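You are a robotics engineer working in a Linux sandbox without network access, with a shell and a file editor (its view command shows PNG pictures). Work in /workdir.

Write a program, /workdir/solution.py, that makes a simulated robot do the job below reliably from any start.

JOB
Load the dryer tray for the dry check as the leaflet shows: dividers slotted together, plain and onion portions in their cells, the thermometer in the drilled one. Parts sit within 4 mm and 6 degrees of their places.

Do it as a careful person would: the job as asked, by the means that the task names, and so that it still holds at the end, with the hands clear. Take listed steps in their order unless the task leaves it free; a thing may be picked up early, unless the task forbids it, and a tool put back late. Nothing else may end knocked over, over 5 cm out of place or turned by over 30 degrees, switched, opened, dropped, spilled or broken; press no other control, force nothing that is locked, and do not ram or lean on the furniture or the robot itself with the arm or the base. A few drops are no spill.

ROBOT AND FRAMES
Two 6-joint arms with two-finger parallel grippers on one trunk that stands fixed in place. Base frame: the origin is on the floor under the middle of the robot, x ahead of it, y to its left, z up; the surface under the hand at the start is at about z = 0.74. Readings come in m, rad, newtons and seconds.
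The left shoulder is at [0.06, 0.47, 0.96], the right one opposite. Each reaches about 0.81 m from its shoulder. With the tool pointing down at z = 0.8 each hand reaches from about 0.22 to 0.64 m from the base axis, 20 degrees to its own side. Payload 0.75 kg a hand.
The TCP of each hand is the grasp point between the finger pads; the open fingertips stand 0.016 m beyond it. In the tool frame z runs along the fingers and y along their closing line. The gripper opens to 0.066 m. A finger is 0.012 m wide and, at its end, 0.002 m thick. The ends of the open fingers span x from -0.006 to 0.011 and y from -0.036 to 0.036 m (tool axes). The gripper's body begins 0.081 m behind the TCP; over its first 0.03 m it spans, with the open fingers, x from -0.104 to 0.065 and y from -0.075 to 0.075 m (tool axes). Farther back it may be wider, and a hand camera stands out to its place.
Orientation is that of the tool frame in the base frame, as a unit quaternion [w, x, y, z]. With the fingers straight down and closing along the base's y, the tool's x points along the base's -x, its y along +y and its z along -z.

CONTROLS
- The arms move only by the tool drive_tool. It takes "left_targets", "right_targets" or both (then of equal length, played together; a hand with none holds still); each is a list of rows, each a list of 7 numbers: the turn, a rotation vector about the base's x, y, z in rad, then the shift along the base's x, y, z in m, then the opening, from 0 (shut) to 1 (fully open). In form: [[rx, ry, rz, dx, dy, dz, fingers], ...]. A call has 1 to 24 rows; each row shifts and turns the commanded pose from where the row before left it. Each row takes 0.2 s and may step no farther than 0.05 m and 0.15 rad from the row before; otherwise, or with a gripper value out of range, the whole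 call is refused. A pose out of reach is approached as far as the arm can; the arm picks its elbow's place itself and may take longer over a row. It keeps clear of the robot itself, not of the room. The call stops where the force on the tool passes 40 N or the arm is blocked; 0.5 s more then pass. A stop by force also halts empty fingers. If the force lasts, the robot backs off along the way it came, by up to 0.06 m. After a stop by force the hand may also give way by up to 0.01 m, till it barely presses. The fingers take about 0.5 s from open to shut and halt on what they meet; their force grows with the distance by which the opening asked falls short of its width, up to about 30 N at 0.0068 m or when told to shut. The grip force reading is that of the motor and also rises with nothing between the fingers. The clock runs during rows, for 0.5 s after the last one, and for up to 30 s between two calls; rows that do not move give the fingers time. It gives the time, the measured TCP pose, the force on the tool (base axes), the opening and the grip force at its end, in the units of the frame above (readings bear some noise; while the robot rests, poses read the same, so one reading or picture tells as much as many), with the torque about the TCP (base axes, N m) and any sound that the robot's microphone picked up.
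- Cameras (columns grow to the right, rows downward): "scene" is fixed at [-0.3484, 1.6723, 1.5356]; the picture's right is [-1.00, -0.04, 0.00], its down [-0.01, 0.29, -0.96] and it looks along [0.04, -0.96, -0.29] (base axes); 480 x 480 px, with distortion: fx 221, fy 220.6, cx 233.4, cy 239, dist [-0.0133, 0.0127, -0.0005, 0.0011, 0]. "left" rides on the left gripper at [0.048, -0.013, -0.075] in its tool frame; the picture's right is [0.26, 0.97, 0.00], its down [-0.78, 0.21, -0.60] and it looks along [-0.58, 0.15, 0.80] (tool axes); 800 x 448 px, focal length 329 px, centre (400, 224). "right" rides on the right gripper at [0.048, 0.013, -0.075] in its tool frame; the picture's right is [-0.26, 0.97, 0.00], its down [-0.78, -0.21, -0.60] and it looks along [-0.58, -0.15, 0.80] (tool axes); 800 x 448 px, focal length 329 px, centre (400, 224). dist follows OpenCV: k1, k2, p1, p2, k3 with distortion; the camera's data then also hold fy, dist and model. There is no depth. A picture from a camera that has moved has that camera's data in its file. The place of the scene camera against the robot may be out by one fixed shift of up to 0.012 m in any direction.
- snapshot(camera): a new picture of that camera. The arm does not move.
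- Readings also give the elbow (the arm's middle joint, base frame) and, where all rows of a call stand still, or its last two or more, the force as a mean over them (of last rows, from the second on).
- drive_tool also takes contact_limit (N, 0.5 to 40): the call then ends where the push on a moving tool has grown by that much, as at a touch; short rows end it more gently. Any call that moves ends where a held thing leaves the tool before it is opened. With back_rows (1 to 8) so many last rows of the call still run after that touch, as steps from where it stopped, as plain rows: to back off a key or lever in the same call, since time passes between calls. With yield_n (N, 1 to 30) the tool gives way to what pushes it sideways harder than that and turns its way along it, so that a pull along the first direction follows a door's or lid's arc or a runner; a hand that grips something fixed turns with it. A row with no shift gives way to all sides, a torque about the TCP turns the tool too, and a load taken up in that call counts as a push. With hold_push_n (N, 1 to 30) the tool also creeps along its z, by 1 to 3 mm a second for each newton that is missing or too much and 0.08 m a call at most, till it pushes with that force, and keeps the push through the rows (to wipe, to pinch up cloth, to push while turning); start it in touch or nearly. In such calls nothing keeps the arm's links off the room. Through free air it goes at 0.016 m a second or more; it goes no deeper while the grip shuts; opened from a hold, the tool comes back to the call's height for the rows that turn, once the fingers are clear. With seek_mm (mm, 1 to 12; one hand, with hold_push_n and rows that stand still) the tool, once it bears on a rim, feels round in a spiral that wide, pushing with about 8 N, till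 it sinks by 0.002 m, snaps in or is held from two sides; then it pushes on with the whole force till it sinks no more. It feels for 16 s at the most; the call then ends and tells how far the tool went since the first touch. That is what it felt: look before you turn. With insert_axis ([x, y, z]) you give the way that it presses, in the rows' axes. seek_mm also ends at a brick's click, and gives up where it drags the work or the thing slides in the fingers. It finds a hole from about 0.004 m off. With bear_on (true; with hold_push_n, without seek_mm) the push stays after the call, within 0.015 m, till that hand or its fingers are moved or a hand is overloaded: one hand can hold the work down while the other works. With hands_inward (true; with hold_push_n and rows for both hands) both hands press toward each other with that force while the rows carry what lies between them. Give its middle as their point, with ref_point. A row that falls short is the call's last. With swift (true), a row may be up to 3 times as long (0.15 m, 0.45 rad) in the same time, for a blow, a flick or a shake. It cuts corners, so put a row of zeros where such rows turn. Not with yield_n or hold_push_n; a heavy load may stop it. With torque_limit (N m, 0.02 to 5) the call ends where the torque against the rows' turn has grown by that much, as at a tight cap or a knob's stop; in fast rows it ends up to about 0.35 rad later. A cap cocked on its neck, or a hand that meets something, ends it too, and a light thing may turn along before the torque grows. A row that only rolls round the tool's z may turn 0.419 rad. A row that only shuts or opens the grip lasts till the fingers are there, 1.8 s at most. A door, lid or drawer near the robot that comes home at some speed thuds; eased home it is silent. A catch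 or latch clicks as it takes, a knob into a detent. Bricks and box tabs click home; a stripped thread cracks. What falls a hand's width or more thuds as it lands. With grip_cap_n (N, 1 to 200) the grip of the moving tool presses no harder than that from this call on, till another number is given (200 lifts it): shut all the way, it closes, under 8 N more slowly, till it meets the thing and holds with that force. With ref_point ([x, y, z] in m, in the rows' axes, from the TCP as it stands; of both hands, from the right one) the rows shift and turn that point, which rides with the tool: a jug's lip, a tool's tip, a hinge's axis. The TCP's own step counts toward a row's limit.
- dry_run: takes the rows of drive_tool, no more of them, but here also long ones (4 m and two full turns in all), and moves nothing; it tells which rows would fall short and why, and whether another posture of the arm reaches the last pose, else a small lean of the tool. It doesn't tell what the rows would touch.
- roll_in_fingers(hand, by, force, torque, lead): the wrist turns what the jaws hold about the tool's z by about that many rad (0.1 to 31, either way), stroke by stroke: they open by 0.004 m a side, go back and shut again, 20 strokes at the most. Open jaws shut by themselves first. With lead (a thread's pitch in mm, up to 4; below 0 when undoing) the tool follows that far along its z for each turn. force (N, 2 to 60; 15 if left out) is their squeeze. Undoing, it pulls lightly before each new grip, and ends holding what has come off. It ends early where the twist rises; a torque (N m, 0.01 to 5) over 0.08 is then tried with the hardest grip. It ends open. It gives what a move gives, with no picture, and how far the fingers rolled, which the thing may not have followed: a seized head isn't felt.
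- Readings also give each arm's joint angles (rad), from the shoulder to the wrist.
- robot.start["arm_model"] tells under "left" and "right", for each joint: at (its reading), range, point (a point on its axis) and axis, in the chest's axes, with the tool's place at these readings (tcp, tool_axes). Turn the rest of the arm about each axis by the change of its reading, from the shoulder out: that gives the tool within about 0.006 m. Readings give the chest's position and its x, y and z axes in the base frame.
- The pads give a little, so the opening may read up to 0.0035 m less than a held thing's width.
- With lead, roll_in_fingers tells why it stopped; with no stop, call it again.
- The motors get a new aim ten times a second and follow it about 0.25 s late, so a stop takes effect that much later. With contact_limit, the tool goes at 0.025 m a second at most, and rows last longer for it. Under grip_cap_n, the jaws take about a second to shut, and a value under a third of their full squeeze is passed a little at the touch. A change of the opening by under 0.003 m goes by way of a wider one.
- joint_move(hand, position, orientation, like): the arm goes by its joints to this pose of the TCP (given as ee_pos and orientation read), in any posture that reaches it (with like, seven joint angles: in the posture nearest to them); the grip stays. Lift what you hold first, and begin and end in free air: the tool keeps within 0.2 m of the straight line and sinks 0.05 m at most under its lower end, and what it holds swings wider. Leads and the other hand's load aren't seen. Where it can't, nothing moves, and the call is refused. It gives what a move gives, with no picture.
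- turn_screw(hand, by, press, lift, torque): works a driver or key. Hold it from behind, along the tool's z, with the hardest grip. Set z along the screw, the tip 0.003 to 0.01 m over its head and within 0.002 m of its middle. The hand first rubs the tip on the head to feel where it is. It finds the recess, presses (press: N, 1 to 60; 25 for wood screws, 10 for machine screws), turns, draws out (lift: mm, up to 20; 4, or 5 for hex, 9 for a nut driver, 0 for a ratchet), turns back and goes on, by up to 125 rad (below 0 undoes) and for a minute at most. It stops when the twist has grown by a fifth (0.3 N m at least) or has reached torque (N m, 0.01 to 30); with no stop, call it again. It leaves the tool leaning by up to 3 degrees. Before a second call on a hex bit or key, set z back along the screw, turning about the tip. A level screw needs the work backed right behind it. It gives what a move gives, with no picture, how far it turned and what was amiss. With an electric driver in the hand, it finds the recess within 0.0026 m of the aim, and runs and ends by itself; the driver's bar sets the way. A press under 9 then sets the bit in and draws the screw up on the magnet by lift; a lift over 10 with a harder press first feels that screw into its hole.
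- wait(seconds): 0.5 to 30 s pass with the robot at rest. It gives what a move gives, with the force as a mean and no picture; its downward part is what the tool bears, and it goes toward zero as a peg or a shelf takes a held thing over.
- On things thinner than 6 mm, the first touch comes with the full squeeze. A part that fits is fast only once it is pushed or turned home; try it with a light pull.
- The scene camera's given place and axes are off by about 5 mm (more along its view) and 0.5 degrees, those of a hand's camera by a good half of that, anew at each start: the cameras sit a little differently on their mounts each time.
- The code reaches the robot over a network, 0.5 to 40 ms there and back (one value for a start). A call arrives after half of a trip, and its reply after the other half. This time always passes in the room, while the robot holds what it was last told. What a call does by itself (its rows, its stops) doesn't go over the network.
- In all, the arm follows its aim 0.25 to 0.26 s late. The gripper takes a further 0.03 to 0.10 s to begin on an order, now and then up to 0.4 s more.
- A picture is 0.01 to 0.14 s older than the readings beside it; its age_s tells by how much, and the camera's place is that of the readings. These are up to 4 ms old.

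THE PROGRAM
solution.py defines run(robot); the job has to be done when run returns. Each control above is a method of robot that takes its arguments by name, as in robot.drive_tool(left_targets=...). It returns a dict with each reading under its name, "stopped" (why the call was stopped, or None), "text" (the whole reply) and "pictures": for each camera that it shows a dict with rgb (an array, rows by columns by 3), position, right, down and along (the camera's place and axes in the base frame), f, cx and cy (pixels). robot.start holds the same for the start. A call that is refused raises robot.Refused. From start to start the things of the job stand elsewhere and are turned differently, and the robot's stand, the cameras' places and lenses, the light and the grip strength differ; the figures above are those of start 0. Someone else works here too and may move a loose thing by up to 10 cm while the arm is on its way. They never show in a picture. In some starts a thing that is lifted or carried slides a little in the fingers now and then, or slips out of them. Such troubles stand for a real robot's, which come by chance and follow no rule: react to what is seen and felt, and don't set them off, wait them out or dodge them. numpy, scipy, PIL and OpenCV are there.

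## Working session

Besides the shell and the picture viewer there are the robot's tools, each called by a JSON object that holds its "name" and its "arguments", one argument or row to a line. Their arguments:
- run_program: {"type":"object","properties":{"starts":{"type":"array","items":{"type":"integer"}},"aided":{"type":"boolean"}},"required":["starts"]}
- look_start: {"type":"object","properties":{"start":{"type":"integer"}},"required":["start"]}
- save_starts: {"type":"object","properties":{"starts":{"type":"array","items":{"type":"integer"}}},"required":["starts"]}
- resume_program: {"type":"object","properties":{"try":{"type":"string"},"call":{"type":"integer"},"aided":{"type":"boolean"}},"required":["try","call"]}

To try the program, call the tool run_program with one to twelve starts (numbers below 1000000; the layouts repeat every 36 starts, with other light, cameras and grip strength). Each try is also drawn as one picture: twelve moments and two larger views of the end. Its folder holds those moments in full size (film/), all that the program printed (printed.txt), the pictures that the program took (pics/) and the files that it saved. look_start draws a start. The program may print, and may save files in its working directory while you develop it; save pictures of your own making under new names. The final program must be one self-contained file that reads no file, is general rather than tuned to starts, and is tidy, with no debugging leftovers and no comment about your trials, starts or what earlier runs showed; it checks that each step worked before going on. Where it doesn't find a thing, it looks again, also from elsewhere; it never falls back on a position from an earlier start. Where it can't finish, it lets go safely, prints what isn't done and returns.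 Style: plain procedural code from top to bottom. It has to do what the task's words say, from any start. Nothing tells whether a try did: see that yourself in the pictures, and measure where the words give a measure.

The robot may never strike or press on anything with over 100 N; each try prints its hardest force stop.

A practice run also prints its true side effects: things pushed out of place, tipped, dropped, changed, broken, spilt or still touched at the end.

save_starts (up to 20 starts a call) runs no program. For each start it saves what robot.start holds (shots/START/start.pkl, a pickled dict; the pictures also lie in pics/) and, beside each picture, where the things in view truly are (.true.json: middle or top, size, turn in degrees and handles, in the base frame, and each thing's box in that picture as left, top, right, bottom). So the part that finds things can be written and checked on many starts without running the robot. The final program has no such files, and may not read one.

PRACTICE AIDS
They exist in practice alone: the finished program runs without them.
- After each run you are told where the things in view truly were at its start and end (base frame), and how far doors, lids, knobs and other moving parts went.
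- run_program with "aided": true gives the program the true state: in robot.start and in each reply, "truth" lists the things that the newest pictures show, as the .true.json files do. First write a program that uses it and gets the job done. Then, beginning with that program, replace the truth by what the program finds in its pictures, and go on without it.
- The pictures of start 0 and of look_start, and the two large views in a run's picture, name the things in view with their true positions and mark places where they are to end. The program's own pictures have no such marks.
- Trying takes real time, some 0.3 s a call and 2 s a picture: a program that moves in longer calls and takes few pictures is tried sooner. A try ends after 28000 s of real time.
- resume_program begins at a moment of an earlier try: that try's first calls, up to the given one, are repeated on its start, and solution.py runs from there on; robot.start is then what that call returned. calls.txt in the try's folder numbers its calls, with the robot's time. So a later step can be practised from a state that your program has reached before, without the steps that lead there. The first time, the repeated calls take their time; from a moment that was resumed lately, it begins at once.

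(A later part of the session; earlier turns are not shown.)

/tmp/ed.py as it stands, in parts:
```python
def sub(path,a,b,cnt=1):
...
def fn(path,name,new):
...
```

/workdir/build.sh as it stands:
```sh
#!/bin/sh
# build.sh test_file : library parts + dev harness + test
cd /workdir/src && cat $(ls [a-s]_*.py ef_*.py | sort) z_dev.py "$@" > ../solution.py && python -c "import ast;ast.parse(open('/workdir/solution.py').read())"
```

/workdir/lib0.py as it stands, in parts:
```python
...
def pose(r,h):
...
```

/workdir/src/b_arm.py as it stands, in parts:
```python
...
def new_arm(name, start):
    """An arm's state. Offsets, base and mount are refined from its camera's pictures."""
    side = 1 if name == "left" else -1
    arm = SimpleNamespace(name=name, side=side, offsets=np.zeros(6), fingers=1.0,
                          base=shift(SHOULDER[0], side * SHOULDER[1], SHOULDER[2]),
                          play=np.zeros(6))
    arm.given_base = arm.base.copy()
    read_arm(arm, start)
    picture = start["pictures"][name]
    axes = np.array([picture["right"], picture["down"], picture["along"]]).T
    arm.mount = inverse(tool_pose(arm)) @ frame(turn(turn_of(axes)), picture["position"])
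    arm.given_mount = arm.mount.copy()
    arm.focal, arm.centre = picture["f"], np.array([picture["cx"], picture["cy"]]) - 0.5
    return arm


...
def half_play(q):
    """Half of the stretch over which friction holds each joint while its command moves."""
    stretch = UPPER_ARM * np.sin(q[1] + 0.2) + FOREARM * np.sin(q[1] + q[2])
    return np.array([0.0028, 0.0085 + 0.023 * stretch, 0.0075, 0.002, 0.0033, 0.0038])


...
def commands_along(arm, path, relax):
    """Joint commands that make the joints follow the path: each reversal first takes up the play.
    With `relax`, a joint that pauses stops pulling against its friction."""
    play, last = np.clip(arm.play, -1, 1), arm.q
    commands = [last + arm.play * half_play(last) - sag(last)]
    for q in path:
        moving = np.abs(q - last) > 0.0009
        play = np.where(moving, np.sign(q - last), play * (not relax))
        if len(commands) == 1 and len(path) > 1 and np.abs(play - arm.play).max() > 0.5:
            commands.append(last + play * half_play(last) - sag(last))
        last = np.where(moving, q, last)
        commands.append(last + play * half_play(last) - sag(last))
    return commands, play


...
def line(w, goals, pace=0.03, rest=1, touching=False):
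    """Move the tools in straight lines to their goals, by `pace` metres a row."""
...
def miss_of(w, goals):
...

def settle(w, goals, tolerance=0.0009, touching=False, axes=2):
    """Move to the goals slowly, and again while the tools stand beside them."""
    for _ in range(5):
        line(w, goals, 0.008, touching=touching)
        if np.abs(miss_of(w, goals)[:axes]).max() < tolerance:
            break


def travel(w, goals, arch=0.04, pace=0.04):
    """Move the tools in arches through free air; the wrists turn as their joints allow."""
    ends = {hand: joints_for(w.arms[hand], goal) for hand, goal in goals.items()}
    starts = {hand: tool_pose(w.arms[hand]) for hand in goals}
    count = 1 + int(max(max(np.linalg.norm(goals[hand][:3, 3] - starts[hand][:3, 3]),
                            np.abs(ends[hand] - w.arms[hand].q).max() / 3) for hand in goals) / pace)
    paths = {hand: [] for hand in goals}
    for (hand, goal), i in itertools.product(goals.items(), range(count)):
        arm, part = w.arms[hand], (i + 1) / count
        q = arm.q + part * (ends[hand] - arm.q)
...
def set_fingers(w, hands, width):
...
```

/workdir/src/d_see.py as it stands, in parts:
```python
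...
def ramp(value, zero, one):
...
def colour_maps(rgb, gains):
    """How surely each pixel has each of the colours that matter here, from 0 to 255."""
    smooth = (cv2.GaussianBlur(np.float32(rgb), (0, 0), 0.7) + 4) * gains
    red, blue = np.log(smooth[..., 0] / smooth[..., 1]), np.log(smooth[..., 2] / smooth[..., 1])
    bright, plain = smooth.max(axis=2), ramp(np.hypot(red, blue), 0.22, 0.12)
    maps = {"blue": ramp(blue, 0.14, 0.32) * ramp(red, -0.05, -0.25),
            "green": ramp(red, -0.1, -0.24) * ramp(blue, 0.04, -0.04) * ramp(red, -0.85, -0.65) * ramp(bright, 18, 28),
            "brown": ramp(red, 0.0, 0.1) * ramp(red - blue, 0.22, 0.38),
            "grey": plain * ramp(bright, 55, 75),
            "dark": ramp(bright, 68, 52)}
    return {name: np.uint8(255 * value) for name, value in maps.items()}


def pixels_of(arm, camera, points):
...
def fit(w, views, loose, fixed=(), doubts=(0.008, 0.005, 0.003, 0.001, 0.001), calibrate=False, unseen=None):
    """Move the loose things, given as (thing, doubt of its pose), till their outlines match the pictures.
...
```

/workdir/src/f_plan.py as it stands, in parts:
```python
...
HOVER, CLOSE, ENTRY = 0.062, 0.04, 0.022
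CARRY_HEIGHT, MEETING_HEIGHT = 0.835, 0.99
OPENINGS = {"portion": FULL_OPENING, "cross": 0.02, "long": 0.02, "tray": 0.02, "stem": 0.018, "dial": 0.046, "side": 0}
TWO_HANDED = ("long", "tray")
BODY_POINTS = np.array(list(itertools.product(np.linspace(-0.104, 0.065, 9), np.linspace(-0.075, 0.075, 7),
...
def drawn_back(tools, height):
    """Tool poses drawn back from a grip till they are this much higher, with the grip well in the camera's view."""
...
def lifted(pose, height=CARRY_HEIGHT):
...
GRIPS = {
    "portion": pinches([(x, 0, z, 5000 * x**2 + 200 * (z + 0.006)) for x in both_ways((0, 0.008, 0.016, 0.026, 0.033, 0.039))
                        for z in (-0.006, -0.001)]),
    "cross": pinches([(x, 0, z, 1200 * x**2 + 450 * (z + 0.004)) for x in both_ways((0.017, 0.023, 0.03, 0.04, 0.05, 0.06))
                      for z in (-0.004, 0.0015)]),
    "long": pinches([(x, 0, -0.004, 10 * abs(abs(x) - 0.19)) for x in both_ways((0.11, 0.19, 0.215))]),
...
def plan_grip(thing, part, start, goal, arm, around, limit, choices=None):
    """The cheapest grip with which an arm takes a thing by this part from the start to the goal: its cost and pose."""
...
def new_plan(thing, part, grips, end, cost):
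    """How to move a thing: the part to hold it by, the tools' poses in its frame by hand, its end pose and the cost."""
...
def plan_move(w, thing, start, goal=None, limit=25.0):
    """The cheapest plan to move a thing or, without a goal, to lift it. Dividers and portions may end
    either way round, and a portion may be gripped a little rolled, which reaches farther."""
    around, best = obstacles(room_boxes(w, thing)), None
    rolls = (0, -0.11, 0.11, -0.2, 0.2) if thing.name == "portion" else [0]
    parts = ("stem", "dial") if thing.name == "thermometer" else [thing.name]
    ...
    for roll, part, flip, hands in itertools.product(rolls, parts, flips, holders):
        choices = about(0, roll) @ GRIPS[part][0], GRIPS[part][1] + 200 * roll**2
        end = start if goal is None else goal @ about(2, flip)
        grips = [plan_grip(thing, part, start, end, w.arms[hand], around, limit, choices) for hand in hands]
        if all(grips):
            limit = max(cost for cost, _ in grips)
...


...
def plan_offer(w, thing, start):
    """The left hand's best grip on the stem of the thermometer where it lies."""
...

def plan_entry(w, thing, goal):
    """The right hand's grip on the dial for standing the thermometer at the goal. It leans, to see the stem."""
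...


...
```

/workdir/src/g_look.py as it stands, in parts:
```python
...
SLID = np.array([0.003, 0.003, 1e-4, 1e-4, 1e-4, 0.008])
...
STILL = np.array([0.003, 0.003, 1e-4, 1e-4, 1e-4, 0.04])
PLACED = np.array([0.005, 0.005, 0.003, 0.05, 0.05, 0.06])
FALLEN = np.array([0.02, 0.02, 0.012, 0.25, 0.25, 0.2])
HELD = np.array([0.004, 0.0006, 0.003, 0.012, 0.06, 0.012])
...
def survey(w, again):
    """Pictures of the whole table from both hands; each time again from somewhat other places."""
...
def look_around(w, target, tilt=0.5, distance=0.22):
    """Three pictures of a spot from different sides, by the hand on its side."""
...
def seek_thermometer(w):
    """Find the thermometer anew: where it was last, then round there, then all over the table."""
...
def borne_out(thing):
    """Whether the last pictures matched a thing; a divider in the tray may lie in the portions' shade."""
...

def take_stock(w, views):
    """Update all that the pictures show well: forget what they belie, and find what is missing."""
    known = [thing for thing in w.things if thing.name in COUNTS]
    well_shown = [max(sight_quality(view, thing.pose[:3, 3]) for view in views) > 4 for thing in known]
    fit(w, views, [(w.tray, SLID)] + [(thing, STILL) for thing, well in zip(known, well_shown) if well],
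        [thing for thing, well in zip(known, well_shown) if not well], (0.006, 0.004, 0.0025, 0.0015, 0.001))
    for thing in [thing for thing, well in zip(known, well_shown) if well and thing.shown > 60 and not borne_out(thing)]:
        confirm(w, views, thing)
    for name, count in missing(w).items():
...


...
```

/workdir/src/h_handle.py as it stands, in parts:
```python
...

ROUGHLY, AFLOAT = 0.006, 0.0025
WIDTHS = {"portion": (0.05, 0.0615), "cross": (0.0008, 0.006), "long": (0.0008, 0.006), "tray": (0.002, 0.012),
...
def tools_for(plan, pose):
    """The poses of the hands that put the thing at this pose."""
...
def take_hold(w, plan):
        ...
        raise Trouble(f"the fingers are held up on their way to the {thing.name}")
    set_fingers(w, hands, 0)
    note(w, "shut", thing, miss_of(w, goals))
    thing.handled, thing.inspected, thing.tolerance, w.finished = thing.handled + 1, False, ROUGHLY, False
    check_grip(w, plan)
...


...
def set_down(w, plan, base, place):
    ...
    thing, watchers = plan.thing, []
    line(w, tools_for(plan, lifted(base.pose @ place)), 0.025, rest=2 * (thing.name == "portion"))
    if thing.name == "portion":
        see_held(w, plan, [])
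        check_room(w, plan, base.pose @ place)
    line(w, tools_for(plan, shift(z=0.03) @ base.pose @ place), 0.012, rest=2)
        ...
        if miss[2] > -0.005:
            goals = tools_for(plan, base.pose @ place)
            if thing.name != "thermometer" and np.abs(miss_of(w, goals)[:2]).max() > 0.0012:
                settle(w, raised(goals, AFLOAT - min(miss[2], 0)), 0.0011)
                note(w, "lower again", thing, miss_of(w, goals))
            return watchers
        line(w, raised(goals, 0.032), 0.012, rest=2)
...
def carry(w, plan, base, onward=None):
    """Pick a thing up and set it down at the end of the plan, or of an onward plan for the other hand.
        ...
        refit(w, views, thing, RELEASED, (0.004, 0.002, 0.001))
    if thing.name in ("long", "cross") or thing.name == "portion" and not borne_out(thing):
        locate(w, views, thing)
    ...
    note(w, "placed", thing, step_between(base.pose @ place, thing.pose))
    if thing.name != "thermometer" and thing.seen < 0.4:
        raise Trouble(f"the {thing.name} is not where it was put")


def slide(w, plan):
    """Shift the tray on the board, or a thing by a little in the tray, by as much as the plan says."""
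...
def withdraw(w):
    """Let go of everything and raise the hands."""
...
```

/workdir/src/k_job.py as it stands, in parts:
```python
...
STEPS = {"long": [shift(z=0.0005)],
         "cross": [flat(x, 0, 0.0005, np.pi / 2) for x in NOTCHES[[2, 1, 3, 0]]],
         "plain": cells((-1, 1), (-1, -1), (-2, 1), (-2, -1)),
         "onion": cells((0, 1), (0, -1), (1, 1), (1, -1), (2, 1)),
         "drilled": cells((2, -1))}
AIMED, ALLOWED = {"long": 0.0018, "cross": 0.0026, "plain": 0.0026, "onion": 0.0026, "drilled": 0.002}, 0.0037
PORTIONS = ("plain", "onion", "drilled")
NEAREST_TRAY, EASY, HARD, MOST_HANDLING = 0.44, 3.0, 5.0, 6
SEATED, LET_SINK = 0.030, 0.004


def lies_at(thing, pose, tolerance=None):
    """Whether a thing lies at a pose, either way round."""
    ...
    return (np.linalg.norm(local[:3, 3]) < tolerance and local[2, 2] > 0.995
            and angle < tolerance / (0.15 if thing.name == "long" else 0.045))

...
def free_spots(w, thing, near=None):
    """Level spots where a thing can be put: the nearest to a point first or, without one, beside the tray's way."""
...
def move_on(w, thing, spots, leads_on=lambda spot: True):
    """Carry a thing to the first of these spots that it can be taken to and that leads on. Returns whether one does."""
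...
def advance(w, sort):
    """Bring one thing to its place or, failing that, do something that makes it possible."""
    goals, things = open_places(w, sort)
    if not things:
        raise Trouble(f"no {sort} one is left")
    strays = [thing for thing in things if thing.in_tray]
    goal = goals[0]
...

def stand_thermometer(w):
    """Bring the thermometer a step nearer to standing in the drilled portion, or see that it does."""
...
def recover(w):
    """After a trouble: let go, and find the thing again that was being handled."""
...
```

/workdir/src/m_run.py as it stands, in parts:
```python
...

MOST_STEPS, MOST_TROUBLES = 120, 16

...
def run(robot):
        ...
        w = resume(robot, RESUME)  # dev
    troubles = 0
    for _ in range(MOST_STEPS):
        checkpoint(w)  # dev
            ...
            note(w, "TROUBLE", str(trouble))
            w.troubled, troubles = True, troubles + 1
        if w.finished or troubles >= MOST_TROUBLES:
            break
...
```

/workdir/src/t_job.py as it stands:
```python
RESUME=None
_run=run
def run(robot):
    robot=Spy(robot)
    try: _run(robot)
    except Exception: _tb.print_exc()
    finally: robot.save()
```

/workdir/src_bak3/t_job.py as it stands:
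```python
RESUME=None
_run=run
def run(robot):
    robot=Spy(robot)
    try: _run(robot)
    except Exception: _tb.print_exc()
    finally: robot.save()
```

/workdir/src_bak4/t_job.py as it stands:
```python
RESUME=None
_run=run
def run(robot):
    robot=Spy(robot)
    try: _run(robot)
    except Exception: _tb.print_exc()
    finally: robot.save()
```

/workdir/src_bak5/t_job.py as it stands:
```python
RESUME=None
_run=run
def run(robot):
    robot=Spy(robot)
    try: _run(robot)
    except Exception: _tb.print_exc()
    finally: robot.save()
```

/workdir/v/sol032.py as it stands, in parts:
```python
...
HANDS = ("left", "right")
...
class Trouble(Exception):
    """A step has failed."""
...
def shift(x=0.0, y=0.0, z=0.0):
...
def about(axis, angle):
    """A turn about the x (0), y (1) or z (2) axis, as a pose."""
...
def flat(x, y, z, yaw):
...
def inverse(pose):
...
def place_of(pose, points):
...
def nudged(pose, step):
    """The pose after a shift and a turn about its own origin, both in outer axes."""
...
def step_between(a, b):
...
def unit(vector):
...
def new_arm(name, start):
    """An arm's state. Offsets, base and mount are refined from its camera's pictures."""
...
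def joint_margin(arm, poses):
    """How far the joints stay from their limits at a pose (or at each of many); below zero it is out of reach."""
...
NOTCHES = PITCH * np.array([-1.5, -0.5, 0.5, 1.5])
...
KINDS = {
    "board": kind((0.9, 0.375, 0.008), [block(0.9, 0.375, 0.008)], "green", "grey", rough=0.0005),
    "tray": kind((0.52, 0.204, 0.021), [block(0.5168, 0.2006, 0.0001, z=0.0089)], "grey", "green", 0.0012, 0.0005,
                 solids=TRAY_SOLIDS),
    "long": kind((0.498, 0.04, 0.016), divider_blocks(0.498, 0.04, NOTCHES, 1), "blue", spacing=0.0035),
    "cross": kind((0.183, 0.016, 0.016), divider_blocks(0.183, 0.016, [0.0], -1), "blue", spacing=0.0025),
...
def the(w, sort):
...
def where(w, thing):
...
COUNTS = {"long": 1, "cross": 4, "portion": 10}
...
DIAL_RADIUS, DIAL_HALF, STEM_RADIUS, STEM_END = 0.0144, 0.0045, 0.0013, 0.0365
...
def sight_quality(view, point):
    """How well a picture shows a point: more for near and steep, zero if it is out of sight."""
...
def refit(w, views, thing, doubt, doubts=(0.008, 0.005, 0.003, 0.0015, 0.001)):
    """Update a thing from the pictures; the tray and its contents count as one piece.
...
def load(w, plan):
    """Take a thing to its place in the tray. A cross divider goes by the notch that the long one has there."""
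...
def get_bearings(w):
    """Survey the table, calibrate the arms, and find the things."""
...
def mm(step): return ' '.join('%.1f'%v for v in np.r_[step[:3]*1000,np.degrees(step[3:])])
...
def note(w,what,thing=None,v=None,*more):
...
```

```bash
cd /workdir && cp -r src src_bak6 && PYTHONPATH=. python - <<'E'
from ed import *
# 1 gentle closing
sub('h_handle.py','''    set_fingers(w, hands, 0)
    note(w, "shut", thing, miss_of(w, goals))
    thing.handled''','''    if plan.part == "portion":
        set_fingers(w, hands, FIRST_TOUCH)
    set_fingers(w, hands, 0)
    note(w, "shut", thing, miss_of(w, goals))
    thing.handled''')
sub('h_handle.py','ROUGHLY, AFLOAT = 0.006, 0.0025','ROUGHLY, AFLOAT, FIRST_TOUCH = 0.006, 0.0025, 0.055')
# 2 shaded ends
sub('d_see.py','''            "dark": ramp(bright, 68, 52)}
''','''            "dark": ramp(bright, 68, 52)}
    shaded = ramp(bright, 30, 20) * (1 - maps["blue"]) * ramp(cv2.blur(maps["brown"], (61, 61)), 0.02, 0.1)
    maps["brown"] = np.maximum(maps["brown"], shaded)
''')
sub('h_handle.py','''thing.name == "portion" and not borne_out(thing):''','''thing.name == "portion" and thing.seen < 0.45:''')
sub('h_handle.py','''    if thing.name != "thermometer" and thing.seen < 0.4:
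        raise Trouble(f"the {thing.name} is not where it was put")


def slide''','''    if thing.name != "thermometer" and (thing.seen < 0.4 or not lies_at(thing, base.pose @ place)):
        raise Trouble(f"the {thing.name} is not where it was put")


def slide''')
# 3 half turns
sub('f_plan.py','''        grips = [plan_grip(thing, part, start, end, w.arms[hand], around, limit, choices) for hand in hands]
        if all(grips):''','''        grips = [plan_grip(thing, part, start, end, w.arms[hand], around, limit, choices) for hand in hands]
        if all(grips) and np.linalg.norm(step_between(start, end)[3:]) < LONGEST_TURN:''')
sub('f_plan.py','''about(0, roll) @ GRIPS[part][0], GRIPS[part][1] + 200 * roll**2
        end = start if goal is None else goal @ about(2, flip)
''','''about(0, roll) @ GRIPS[part][0], GRIPS[part][1] + 200 * roll**2
        end = start if goal is None else goal @ about(2, flip)
''')
sub('f_plan.py','CARRY_HEIGHT, MEETING_HEIGHT = 0.835, 0.99','CARRY_HEIGHT, MEETING_HEIGHT, LONGEST_TURN = 0.835, 0.99, 2.8')
sub('h_handle.py','''    line(w, tools_for(plan, lifted(base.pose @ place)), 0.025, rest=2 * (thing.name == "portion"))
''','''    line(w, tools_for(plan, lifted(base.pose @ place)), 0.025, rest=2 * (thing.name == "portion"))
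    if np.linalg.norm(step_between(where(w, thing), base.pose @ place)[3:]) > 0.3:
        raise Trouble(f"the {thing.name} cannot be turned to its place")
''')
# 4 settle
sub('b_arm.py','0.0085 + 0.023 * stretch, 0.0075,','0.0085 + 0.023 * stretch, 0.0068,')
sub('b_arm.py','''        play = np.where(moving, np.sign(q - last), play * (not relax))
''','''        way = np.sign(q - last)
        play = np.where(moving, way * np.maximum(way * play, arm.keenness), play * (not relax))
''')
sub('b_arm.py','play=np.zeros(6))','play=np.zeros(6), keenness=1.0)')
fn('b_arm.py','settle','''
def settle(w, goals, tolerance=0.0009, touching=False, axes=2):
    """Move to the goals slowly, and again while the tools stand beside them; after an overshoot, less keenly."""
    arms, before = [w.arms[hand] for hand in goals], np.zeros(axes)
    try:
        for _ in range(6):
            line(w, goals, 0.008, touching=touching)
            miss = miss_of(w, goals)[:axes]
            if np.abs(miss).max() < tolerance:
                break
            for arm in arms:
                arm.keenness *= 0.6 if miss @ before < 0 else 1
            before = miss
    finally:
        for arm in arms:
            arm.keenness = 1.0
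''')
# 5, 6 inspection
fn('k_job.py','inspect','''
def allow_for_notches(w):
    """Bring the measured places of dividers that are slotted together within the play of their notches."""
    long, offsets = the(w, "long"), {}
    for thing, notch in itertools.product(w.things, NOTCHES):
        if thing.name == "cross" and long and lies_at(thing, long.pose @ flat(notch, 0, 0, np.pi / 2), ROUGHLY):
            offset = offsets[id(thing)] = place_of(inverse(long.pose), thing.pose[:3, 3]) - (notch, 0, 0)
            thing.pose = shift(*long.pose[:3, 1] * (np.clip(offset[1], -0.0012, 0.0012) - offset[1])) @ thing.pose
    if len(offsets) > 1:
        along = np.mean([offset[0] for offset in offsets.values()])
        long.pose = long.pose @ shift(along - np.clip(along, -0.0008, 0.0008))


def inspect(w):
    """Measure all that lies in the tray. What was set down since the last time has to lie close to its place,
    but dividers are left alone within the job's limits once portions lie between them."""
    w.subject = None
    views = survey(w, 0)
    for thing in w.things:
        if not thing.inspected and max(sight_quality(view, thing.pose[:3, 3]) for view in views) < WELL_SHOWN + 0.5:
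            views += look_around(w, thing.pose[:3, 3])
    take_stock(w, views)
    allow_for_notches(w)
    filled = any(thing.name == "portion" and thing.in_tray for thing in w.things)
    for thing in w.things:
        if thing.sort in AIMED:
            fresh = thing.tolerance == ROUGHLY and (thing.name == "portion" or not filled)
            thing.tolerance = min(AIMED[thing.sort] + 0.0003 * thing.handled, ALLOWED) if fresh else ALLOWED
        thing.inspected = True
    note(w, "inspect", views)
''')
sub('k_job.py','''        if not thing.inspected and max(sight_quality(view, thing.pose[:3, 3]) for view in views) < WELL_SHOWN + 0.5:
            views += look_around(w, thing.pose[:3, 3])''','''        if thing.name in COUNTS and thing.in_tray and not thing.inspected and not well_shown(views, thing):
            views += look_around(w, thing.pose[:3, 3])''')
sub('k_job.py','''    long, offsets = the(w, "long"), {}''','''    long, offsets = the(w, "long"), []''')
sub('k_job.py','''            offset = offsets[id(thing)] = place_of(inverse(long.pose), thing.pose[:3, 3]) - (notch, 0, 0)
            thing.pose = shift(*long.pose[:3, 1] * (np.clip(offset[1], -0.0012, 0.0012) - offset[1])) @ thing.pose
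    if len(offsets) > 1:
        along = np.mean([offset[0] for offset in offsets.values()])
        long.pose = long.pose @ shift(along - np.clip(along, -0.0008, 0.0008))''','''            along, across, _ = place_of(inverse(long.pose), thing.pose[:3, 3])
            thing.pose = shift(*long.pose[:3, 1] * (np.clip(across, -0.0012, 0.0012) - across)) @ thing.pose
            offsets.append(along - notch)
    if len(offsets) > 1:
        long.pose = long.pose @ shift(np.mean(offsets) - np.clip(np.mean(offsets), -0.0008, 0.0008))''')
sub('g_look.py','''def take_stock(w, views):''','''def well_shown(views, thing):
    return max(sight_quality(view, thing.pose[:3, 3]) for view in views) > 4


def take_stock(w, views):''')
sub('g_look.py','''    well_shown = [max(sight_quality(view, thing.pose[:3, 3]) for view in views) > 4 for thing in known]
    fit(w, views, [(w.tray, SLID)] + [(thing, STILL) for thing, well in zip(known, well_shown) if well],
        [thing for thing, well in zip(known, well_shown) if not well], (0.006, 0.004, 0.0025, 0.0015, 0.001))
    for thing in [thing for thing, well in zip(known, well_shown) if well and thing.shown > 60 and not borne_out(thing)]:
''','''    near = [thing for thing in known if well_shown(views, thing)]
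    fit(w, views, [(w.tray, SLID)] + [(thing, STILL) for thing in near],
        [thing for thing in known if not well_shown(views, thing)], (0.006, 0.004, 0.0025, 0.0015, 0.001))
    for thing in [thing for thing in near if thing.shown > 60 and not borne_out(thing)]:
''')
sub('k_job.py','angle < tolerance / (0.15 if thing.name == "long" else 0.045))','angle < tolerance / (0.15 if thing.name == "long" else 0.04))')
# 8
sub('k_job.py','''    if not things:
        raise Trouble''','''    if not things:
        w.subject = min((thing for thing in w.things if thing.name == "portion"), key=lambda thing: thing.sighting)
        raise Trouble''')
sub('m_run.py','''    troubles = 0
''','''    troubles = []
''')
sub('m_run.py','''            w.troubled, troubles = True, troubles + 1
        if w.finished or troubles >= MOST_TROUBLES:''','''            w.troubled = True
            troubles.append(str(trouble))
        if w.finished or len(troubles) >= MOST_TROUBLES or max(map(troubles.count, troubles), default=0) >= MOST_ALIKE:''')
sub('m_run.py','MOST_STEPS, MOST_TROUBLES = 120, 16','MOST_STEPS, MOST_TROUBLES, MOST_ALIKE = 120, 20, 8')
E
cat off.py; cat e2.py | head -40; ls runs/032_start66/k_*found* runs/031_start14/k_*found*
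```

```text
import pickle,sys,glob,json,time,numpy as np,cv2
import solution as S
np.set_printoptions(precision=3,suppress=True,linewidth=200)
from types import SimpleNamespace as NS
def load(run,upto=None):
    L=pickle.load(open(glob.glob(f'runs/{run}*')[0]+'/log.pkl','rb'));st=L[0][2]
    w=NS(arms={h:S.new_arm(h,st) for h in S.HANDS},things=[]);views=[]
    files=sorted((f for f in glob.glob(glob.glob(f'runs/{run}*')[0]+'/pics/*.png') if '/000_' not in f and 'scene' not in f),key=lambda f:int(f.split('/')[-1].split('_')[0]))
    for i,(name,kw,r) in enumerate(L[1:upto]):
        if name=='snapshot':
            if kw['camera']=='scene': continue
            w.robot=NS(snapshot=lambda camera:{'pictures':{camera:{'rgb':cv2.imread(files[len(views)])[:,:,::-1]}}});views.append(S.look(w,kw['camera']));views[-1].call=i+1
        elif 'left_ee_pos' in r:
            for a in w.arms.values(): S.read_arm(a,r)
    return w,views,L
def truth(start):
    T={}
    for s in(start%36,start%36+36,start%36+72):
        for f in glob.glob(f'shots/{s}/pics/*.true.json'):
            j=json.load(open(f))
            for t in (j if isinstance(j,list) else j['things']): T[(t['name'],tuple(np.round(t['centre'],2)))]=t
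    return list(T.values())
def draw(w,view,measured=(),things=None):
    im=np.ascontiguousarray(view.rgb[:,:,::-1]);m=S.clear_of_fingers(view)
    cv2.drawContours(im,cv2.findContours(m,cv2.RETR_LIST,cv2.CHAIN_APPROX_NONE)[0],-1,(255,0,255),1)
    for f in measured:
        if f.view is view:
            for a,n,d in zip(f.pixels,f.normals,f.gaps/f.scale):
                cv2.line(im,tuple(np.round(a*16).astype(int)),tuple(np.round((a+n*d*3)*16).astype(int)),(0,255,255),1,cv2.LINE_AA,4)
    return im[::-1,::-1]
def sheet(ims,cols,sc,out='v/m.png'):
    ims=[cv2.resize(np.ascontiguousarray(i),None,fx=sc,fy=sc,interpolation=cv2.INTER_AREA if sc<1 else cv2.INTER_CUBIC) for i in ims]
    while len(ims)%cols: ims.append(np.zeros_like(ims[0]))
    cv2.imwrite(out,np.vstack([np.hstack(ims[i:i+cols]) for i in range(0,len(ims),cols)]))
def compare(w,T,verbose=True):
    out=[]
    for t in w.things:
        c=[x for x in T if t.name in x['name']]
        if not c: continue
        x=min(c,key=lambda x:np.linalg.norm(np.array(x['centre'])-t.pose[:3,3]))
        d=(t.pose[:3,3]-x['centre'])*1000;dy=(np.degrees(S.yaw_of(t.pose))-x['yaw']+90)%180-90
        out.append(np.r_[d,dy])
        if verbose: print(f"{x['name'][:14]:14}",d,round(dy,1),'tilt',round(np.degrees(np.arccos(min(1,t.pose[2,2])))),x['tilt'],'seen %.2f'%t.seen,'score %.2f'%getattr(t,'score',0))
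    return np.array(out)
def cal(run):
    w,views,fingers=pickle.load(open(f'v/cal_{run}.pkl','rb'))
    for t in w.things+fingers: t.kind=S.KINDS[t.name]
    return w,views,fingers
def gauge(w,T):
    "pose G with estimate = G @ truth, from the dividers"
    A=[];B=[]
    for t in w.things:
        if t.name in('long','cross'):
            x=min((x for x in T if t.name in x['name']),key=lambda x:np.linalg.norm(np.array(x['centre'])-t.pose[:3,3]))
            if np.linalg.norm(np.array(x['centre'])-t.pose[:3,3])<0.015:
                P=S.flat(*x['centre'],np.radians(x['yaw']))
                e=np.array([[-.08,0,0],[.08,0,0]])*(3 if t.name=='long' else 1)
                a=S.place_of(P,e);b=S.place_of(t.pose,e)
                if np.linalg.norm(a[0]-b[0])>.05:b=b[::-1]
                A+=list(a);B+=list(b)
    A=np.array(A)[:,:2];B=np.array(B)[:,:2];a=A-A.mean(0);b=B-B.mean(0)
    th=np.arctan2((a[:,0]*b[:,1]-a[:,1]*b[:,0]).sum(),(a*b).sum());G=S.about(2,th);G[:2,3]=B.mean(0)-G[:2,:2]@A.mean(0)
    return G
def crop(w,view,pose,size,px=300,pad=1.25,edges=True):
    cam=S.camera_in(view);P=S.place_of(pose,S.CORNERS*size);p,d=S.pixels_of(view.arm,cam,P)
    if d.min()<0.03 or (np.abs(p.mean(0)-view.arm.centre)>view.arm.centre-10).any(): return None
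    c=(p.min(0)+p.max(0))/2;r=(p.max(0)-p.min(0)).max()/2*pad;k=px/2/r
    M=np.array([[-k,0,px/2+k*c[0]],[0,-k,px/2+k*c[1]]])
    im=cv2.warpAffine(np.ascontiguousarray(view.rgb[:,:,::-1]),M,(px,px),flags=cv2.INTER_CUBIC)
    im=np.uint8(255*(im/255.)**0.75)
    q=np.int32((p@M[:,:2].T+M[:,2])*16)
    if edges:
      for i in range(8):
        for j in(1,2,4):
            if not i&j: cv2.line(im,tuple(q[i]),tuple(q[i|j]),(0,255,255),1,cv2.LINE_AA,4)
    return im,r
# inspections: error against truth with and without the shade
import pickle,numpy as np,cv2,glob,sys,importlib.util
sp=importlib.util.spec_from_file_location('solution','v/sol032.py');S=importlib.util.module_from_spec(sp);sys.modules['solution']=S;sp.loader.exec_module(S)
from types import SimpleNamespace as NS
np.set_printoptions(precision=2,suppress=True,linewidth=200)
orig=S.colour_maps
def shaded(rgb,gains):
    m=orig(rgb,gains);sm=(cv2.GaussianBlur(np.float32(rgb),(0,0),.7)+4)*gains
    m['brown']=np.maximum(m['brown'],np.uint8(S.ramp(sm.max(2),30,20)*(255-m['blue'])*S.ramp(cv2.blur(m['brown'],(61,61)),5,25)))
    return m
R=[[],[]]
for f in sorted(glob.glob('runs/03[12]*/k_*_inspect.pkl')):
    data=open(f,'rb').read();w,(t,views,truth)=pickle.loads(data)
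    if sum(t.name=='portion' and t.in_tray for t in w.things)<8: continue
    for k,m in enumerate((orig,shaded)):
        w,(t,views,truth)=pickle.loads(data);S.colour_maps=m;w.robot=None
        for o in w.things:o.kind=S.KINDS[o.name]
        S.take_stock(w,views);w.robot=NS(truth=truth);tr=S.true_of(w,w.tray)
        for t in w.things:
            x=t.in_tray and t.name in S.COUNTS and S.true_of(w,t)
            if x and tr and np.linalg.norm(np.array(x['centre'])-t.pose[:3,3])<.02:
                a=(S.inverse(S.flat(*tr['centre'],np.radians(tr['yaw'])))@S.flat(*x['centre'],0))[:3,3]
                R[k].append([list(S.COUNTS).index(t.name),*((S.inverse(w.tray.pose)@t.pose)[:2,3]-a[:2])*1000,t.seen,t.ends_seen])
for r in map(np.array,R):
    for k in range(3): q=r[r[:,0]==k,1:];print(k,len(q),q.mean(0),q.std(0),q.min(0),q.max(0))
runs/031_start14/k_132_found.pkl
runs/031_start14/k_798_found.pkl
runs/031_start14/k_858_found.pkl
runs/031_start14/k_917_found.pkl
runs/032_start66/k_268_found.pkl
runs/032_start66/k_510_found.pkl
runs/032_start66/k_848_found.pkl
```

```bash
cd /workdir && ./build.sh t_job.py && export OMP_NUM_THREADS=1 OPENBLAS_NUM_THREADS=1 && cat > e3.py <<'E'
# tilt estimate of the standing thermometer
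import pickle,numpy as np,glob,sys,solution as S
np.set_printoptions(precision=1,suppress=True,linewidth=200)
for f in sorted(sum([glob.glob(f'runs/{a}*/k_*_found.pkl') for a in sys.argv[1:]],[])):
    data=open(f,'rb').read();w,(t,views,truth)=pickle.loads(data)
    if t.name!='thermometer': continue
    L=pickle.load(open(f.rsplit('/',1)[0]+'/log.pkl','rb'));n=int(f.split('k_')[1].split('_')[0])
    tl=[x['tilt'] for _,_,r in L[max(0,n-45):n+1] for x in r.get('truth') or [] if 'button' in x['name']][-1:]
    out=[]
    for slack,d in((0,.05),(0,.15),(1,.15)):
        w,(t,views,truth)=pickle.loads(data);w.robot=None
        for o in w.things:o.kind=S.KINDS[o.name]
        dr=S.the(w,'drilled');goal=S.shift(*S.place_of(dr.pose,(0,0,S.SEATED)));t.pose=goal
        if slack: S.refit(w,views,dr,S.KNOWN)
        S.refit(w,views,t,np.array([.004,.004,.002,d,d,d]))
        out.append('%.1f (%s) %.2f'%(np.degrees(np.arccos(t.pose[2,2])),S.mm(t.pose[:3,3]-goal[:3,3]),t.seen))
    print(f[5:],tl,*out,sep='  ',flush=True)
E
time python e3.py 031 032
```

```text
031_start14/k_798_found.pkl  [10]  8.6 (4.6 -5.0 -1.0) 0.53  9.0 (4.6 -4.9 -1.0) 0.53  10.8 (4.5 -4.7 -1.4) 0.56
031_start14/k_858_found.pkl  [10]  8.5 (6.1 -3.2 -1.1) 0.53  9.0 (6.1 -3.2 -1.2) 0.54  9.2 (5.6 -3.0 -1.6) 0.54
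031_start14/k_917_found.pkl  [10]  6.1 (3.0 -1.2 -1.1) 0.52  9.7 (2.7 -0.9 -1.5) 0.53  10.2 (1.8 -1.2 -1.1) 0.55
031_start42/k_820_found.pkl  [3]  4.4 (-0.9 0.4 -1.3) 0.56  4.3 (-1.1 0.3 -1.2) 0.56  4.1 (-1.5 0.2 -1.1) 0.57
031_start51/k_1108_found.pkl  [4]  3.8 (-0.5 1.8 -0.4) 0.52  4.1 (-0.5 2.0 -0.4) 0.52  5.4 (-0.5 1.7 -1.1) 0.56
031_start54/k_750_found.pkl  [5]  5.4 (-0.3 -2.5 -0.9) 0.52  5.7 (-0.3 -2.4 -1.0) 0.52  5.7 (-0.4 -2.6 -1.2) 0.54
031_start55/k_682_found.pkl  [9]  7.4 (4.6 1.6 -1.5) 0.56  7.6 (4.5 1.6 -1.5) 0.56  8.5 (4.4 1.3 -1.4) 0.57
031_start57/k_583_found.pkl  [5]  4.6 (2.0 -1.2 -0.5) 0.53  5.6 (1.8 -1.4 -0.4) 0.53  4.7 (1.8 -1.1 -1.0) 0.55
032_start58/k_683_found.pkl  [3]  3.6 (1.1 1.7 -0.7) 0.52  4.0 (1.2 1.7 -0.7) 0.52  1.9 (1.1 1.9 -0.6) 0.55
032_start59/k_594_found.pkl  [9]  6.9 (-4.1 -1.2 -0.6) 0.54  7.5 (-4.2 -1.1 -0.7) 0.55  8.9 (-4.5 -0.9 -1.1) 0.60
032_start60/k_687_found.pkl  [9]  7.9 (3.6 -2.2 -1.1) 0.54  9.0 (3.6 -2.2 -1.2) 0.54  8.9 (3.4 -2.0 -1.3) 0.58
032_start61/k_568_found.pkl  [6]  4.7 (1.3 -2.9 -0.0) 0.53  6.0 (0.9 -2.7 0.1) 0.54  5.2 (1.3 -2.8 -0.7) 0.54
032_start62/k_814_found.pkl  [5]  4.8 (-0.9 2.3 -1.3) 0.52  7.6 (-0.8 2.1 -1.1) 0.53  4.6 (-1.0 2.7 -1.0) 0.56
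032_start64/k_652_found.pkl  []  8.1 (0.4 -5.1 -0.9) 0.58  10.2 (0.3 -4.8 -0.6) 0.61  10.8 (0.0 -4.9 -1.6) 0.64
032_start65/k_664_found.pkl  [9]  7.8 (4.4 1.5 -1.0) 0.56  8.1 (4.5 1.4 -1.0) 0.56  8.0 (4.2 1.6 -1.2) 0.58
032_start66/k_848_found.pkl  [2]  3.9 (-0.5 -0.9 -1.2) 0.58  3.9 (-0.5 -1.0 -1.1) 0.58  3.4 (-0.6 -1.5 -1.1) 0.62
032_start68/k_763_found.pkl  [3]  1.4 (2.2 0.1 -0.5) 0.52  3.9 (1.9 -0.0 -0.9) 0.50  4.3 (2.0 0.4 -1.4) 0.54
032_start69/k_857_found.pkl  [3]  3.0 (0.7 -2.1 -0.5) 0.44  3.3 (0.7 -2.4 -0.6) 0.44  3.6 (0.4 -2.1 -0.9) 0.54
real	1m29.147s
user	1m26.678s
sys	0m2.242s
```

```bash
cd /workdir && PYTHONPATH=. python - <<'E'
from ed import *
fn('f_plan.py','plan_entry','''
def plan_entry(w, thing, portion):
    """The right hand's grip on the dial for standing the thermometer in a portion; it slants, to see the stem.
    The thermometer leans a little, toward the portion's place: let go upright, it may tip right across the hole."""
    tip, grip = place_of(portion.pose, (0, 0, SEATED + LET_SINK - STEM_END)), about(1, np.pi - 0.52) @ shift(z=-0.008)
    lean = np.copysign(LEAN, portion.pose[1, 3] - (w.tray.pose @ STEPS["drilled"][0])[1, 3])
    for heading in np.radians([10, 25, -5, 40, -20]):
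        goal = flat(*tip, heading) @ about(0, lean) @ shift(z=STEM_END)
        if joint_margin(w.arms["right"], np.array([goal @ grip, drawn_back(goal @ grip, HOVER)])).min() > 0.05:
            return new_plan(thing, "dial", {"right": grip}, goal, 0)
    raise Trouble("the hole is out of reach")
''')
sub('f_plan.py','TWO_HANDED = ','SEATED, LET_SINK, LEAN, TO_RIM = 0.030, 0.004, 0.05, 0.0015\nTWO_HANDED = ')
sub('k_job.py','SEATED, LET_SINK = 0.030, 0.004\n','')
sub('h_handle.py','''            goals = tools_for(plan, base.pose @ place)
            if thing.name != "thermometer" and np.abs''','''            goals = tools_for(plan, base.pose @ place)
            if base.sort == "drilled":
                toward = unit((base.pose @ place)[:2, 2])
                line(w, tools_for(plan, shift(*TO_RIM * toward) @ where(w, thing)), 0.006)
            elif thing.name != "thermometer" and np.abs''')
fn('k_job.py','stand_thermometer','''
def see_standing(w, drilled, thing):
    """Look at a thermometer that was put in the hole from all round. Returns whether it stands there."""
    seat = shift(*place_of(drilled.pose, (0, 0, SEATED)))
    if thing is None or np.linalg.norm(thing.pose[:3, 3] - seat[:3, 3]) > 0.03:
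        return False
    views = look_around(w, seat[:3, 3], 1.0, 0.17)
    refit(w, views, drilled, STILL)
    thing.pose = seat = shift(*place_of(drilled.pose, (0, 0, SEATED)))
    refit(w, views, thing, STANDING)
    note(w, "found", thing, step_between(seat, thing.pose))
    return thing.seen > 0.28


def seat_again(w, drilled, thing):
    plan = plan_entry(w, thing, drilled)
    thing.pose = nudged(plan.end, np.r_[thing.pose[:3, 3] - plan.end[:3, 3], np.cross(plan.end[:3, 2], thing.pose[:3, 2])])
    drilled.inspected = False
    carry(w, plan, drilled)


def stand_thermometer(w):
    """Bring the thermometer a step nearer to standing upright in the drilled portion, or see that it does."""
    drilled, thing, w.subject = the(w, "drilled"), the(w, "thermometer"), None
    if see_standing(w, drilled, thing):
        height = thing.pose[2, 3] - drilled.pose[2, 3]
        w.finished = height < SEATED + 0.002 and thing.pose[2, 2] > np.cos(MOST_LEAN)
        if not w.finished:
            seat_again(w, drilled, thing)
        return
    thing = seek_thermometer(w)
    offer, entry = plan_offer(w, thing, thing.pose), plan_entry(w, thing, drilled)
    note(w, "offer", offer and offer.cost, entry and entry.cost)
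    if offer:
        drilled.inspected = False
        carry(w, offer, drilled, entry)
    elif not move_on(w, thing, free_spots(w, thing, (w.tray.pose[0, 3] - 0.18, np.clip(thing.pose[1, 3], 0, 0.35))),
                     lambda spot: plan_offer(w, thing, spot)):
        raise Trouble("the thermometer is out of reach")
''')
sub('k_job.py','NEAREST_TRAY, EASY, HARD, MOST_HANDLING = 0.44, 3.0, 5.0, 6','NEAREST_TRAY, EASY, HARD, MOST_HANDLING, MOST_LEAN = 0.44, 3.0, 5.0, 6, np.radians(5.2)')
sub('g_look.py','FALLEN = ','STANDING = np.array([0.004, 0.004, 0.002, 0.15, 0.15, 0.15])\nFALLEN = ')
open('src/t_seat.py','w').write('''

def _run(robot):
    global LEAN,TO_RIM,LET_SINK
    w = SimpleNamespace(robot=robot, arms={hand: new_arm(hand, robot.start) for hand in HANDS}, things=[], home=None,
                        subject=None, surveys=0, returns=0, troubled=False, finished=False)
    get_bearings(w)
    OPT=[(0.001,0,0.004),(0.05,0.0015,0.004),(0.05,0.0015,0.002),(0.05,0.003,0.004),(0.035,0.0025,0.001)]
    k=int(robot.start['left_ee_pos'][0]*1e4);done=0;last=None
    for _ in range(30):
        try:
            if w.troubled: recover(w);continue
            drilled=the(w,'drilled');thing=the(w,'thermometer')
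            if not lies_at(drilled,w.tray.pose@STEPS['drilled'][0],0.012): advance(w,'drilled');continue
            if see_standing(w,drilled,thing):
                tl=[x['tilt'] for _,_,r in robot.log[-14:] for x in r.get('truth') or [] if 'button' in x['name']][-1:]
                dr=[x['centre'] for _,_,r in robot.log[-14:] for x in r.get('truth') or [] if 'drilled' in x['name']][-1:]
                print(robot.n,'RESULT',last,tl,'est %.1f'%np.degrees(np.arccos(thing.pose[2,2])),'dir',mm(thing.pose[:3,2]*.0573),'aim',mm(aim*.0573),'drilled',dr,mm(drilled.pose[:3,3]),file=robot.out,flush=True)
                done+=1
                if done>=10: break
                last=(k+done)%5;LEAN,TO_RIM,LET_SINK=OPT[last];aim=plan_entry(w,thing,drilled).end[:3,2]
                seat_again(w,drilled,thing)
            else:
                last=(k+done)%5;LEAN,TO_RIM,LET_SINK=OPT[last];aim=plan_entry(w,thing,drilled).end[:3,2]
                stand_thermometer(w)
        except (Trouble, robot.Refused) as trouble:
            note(w, "TROUBLE", str(trouble));w.troubled=True
    withdraw(w)
''')
E
./build.sh t_seat.py && grep -n "thing.name != \"thermometer\" and np.abs" -B6 -A5 src/h_handle.py
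```

```text
155-        note(w, "lower", thing, miss)
156-        if miss[2] > -0.005:
157-            goals = tools_for(plan, base.pose @ place)
158-            if base.sort == "drilled":
159-                toward = unit((base.pose @ place)[:2, 2])
160-                line(w, tools_for(plan, shift(*TO_RIM * toward) @ where(w, thing)), 0.006)
161:            elif thing.name != "thermometer" and np.abs(miss_of(w, goals)[:2]).max() > 0.0012:
162-                settle(w, raised(goals, AFLOAT - min(miss[2], 0)), 0.0011)
163-                note(w, "lower again", thing, miss_of(w, goals))
164-            return watchers
165-        line(w, raised(goals, 0.032), 0.012, rest=2)
166-    raise Trouble(f"the {thing.name} does not go down into its place")
```

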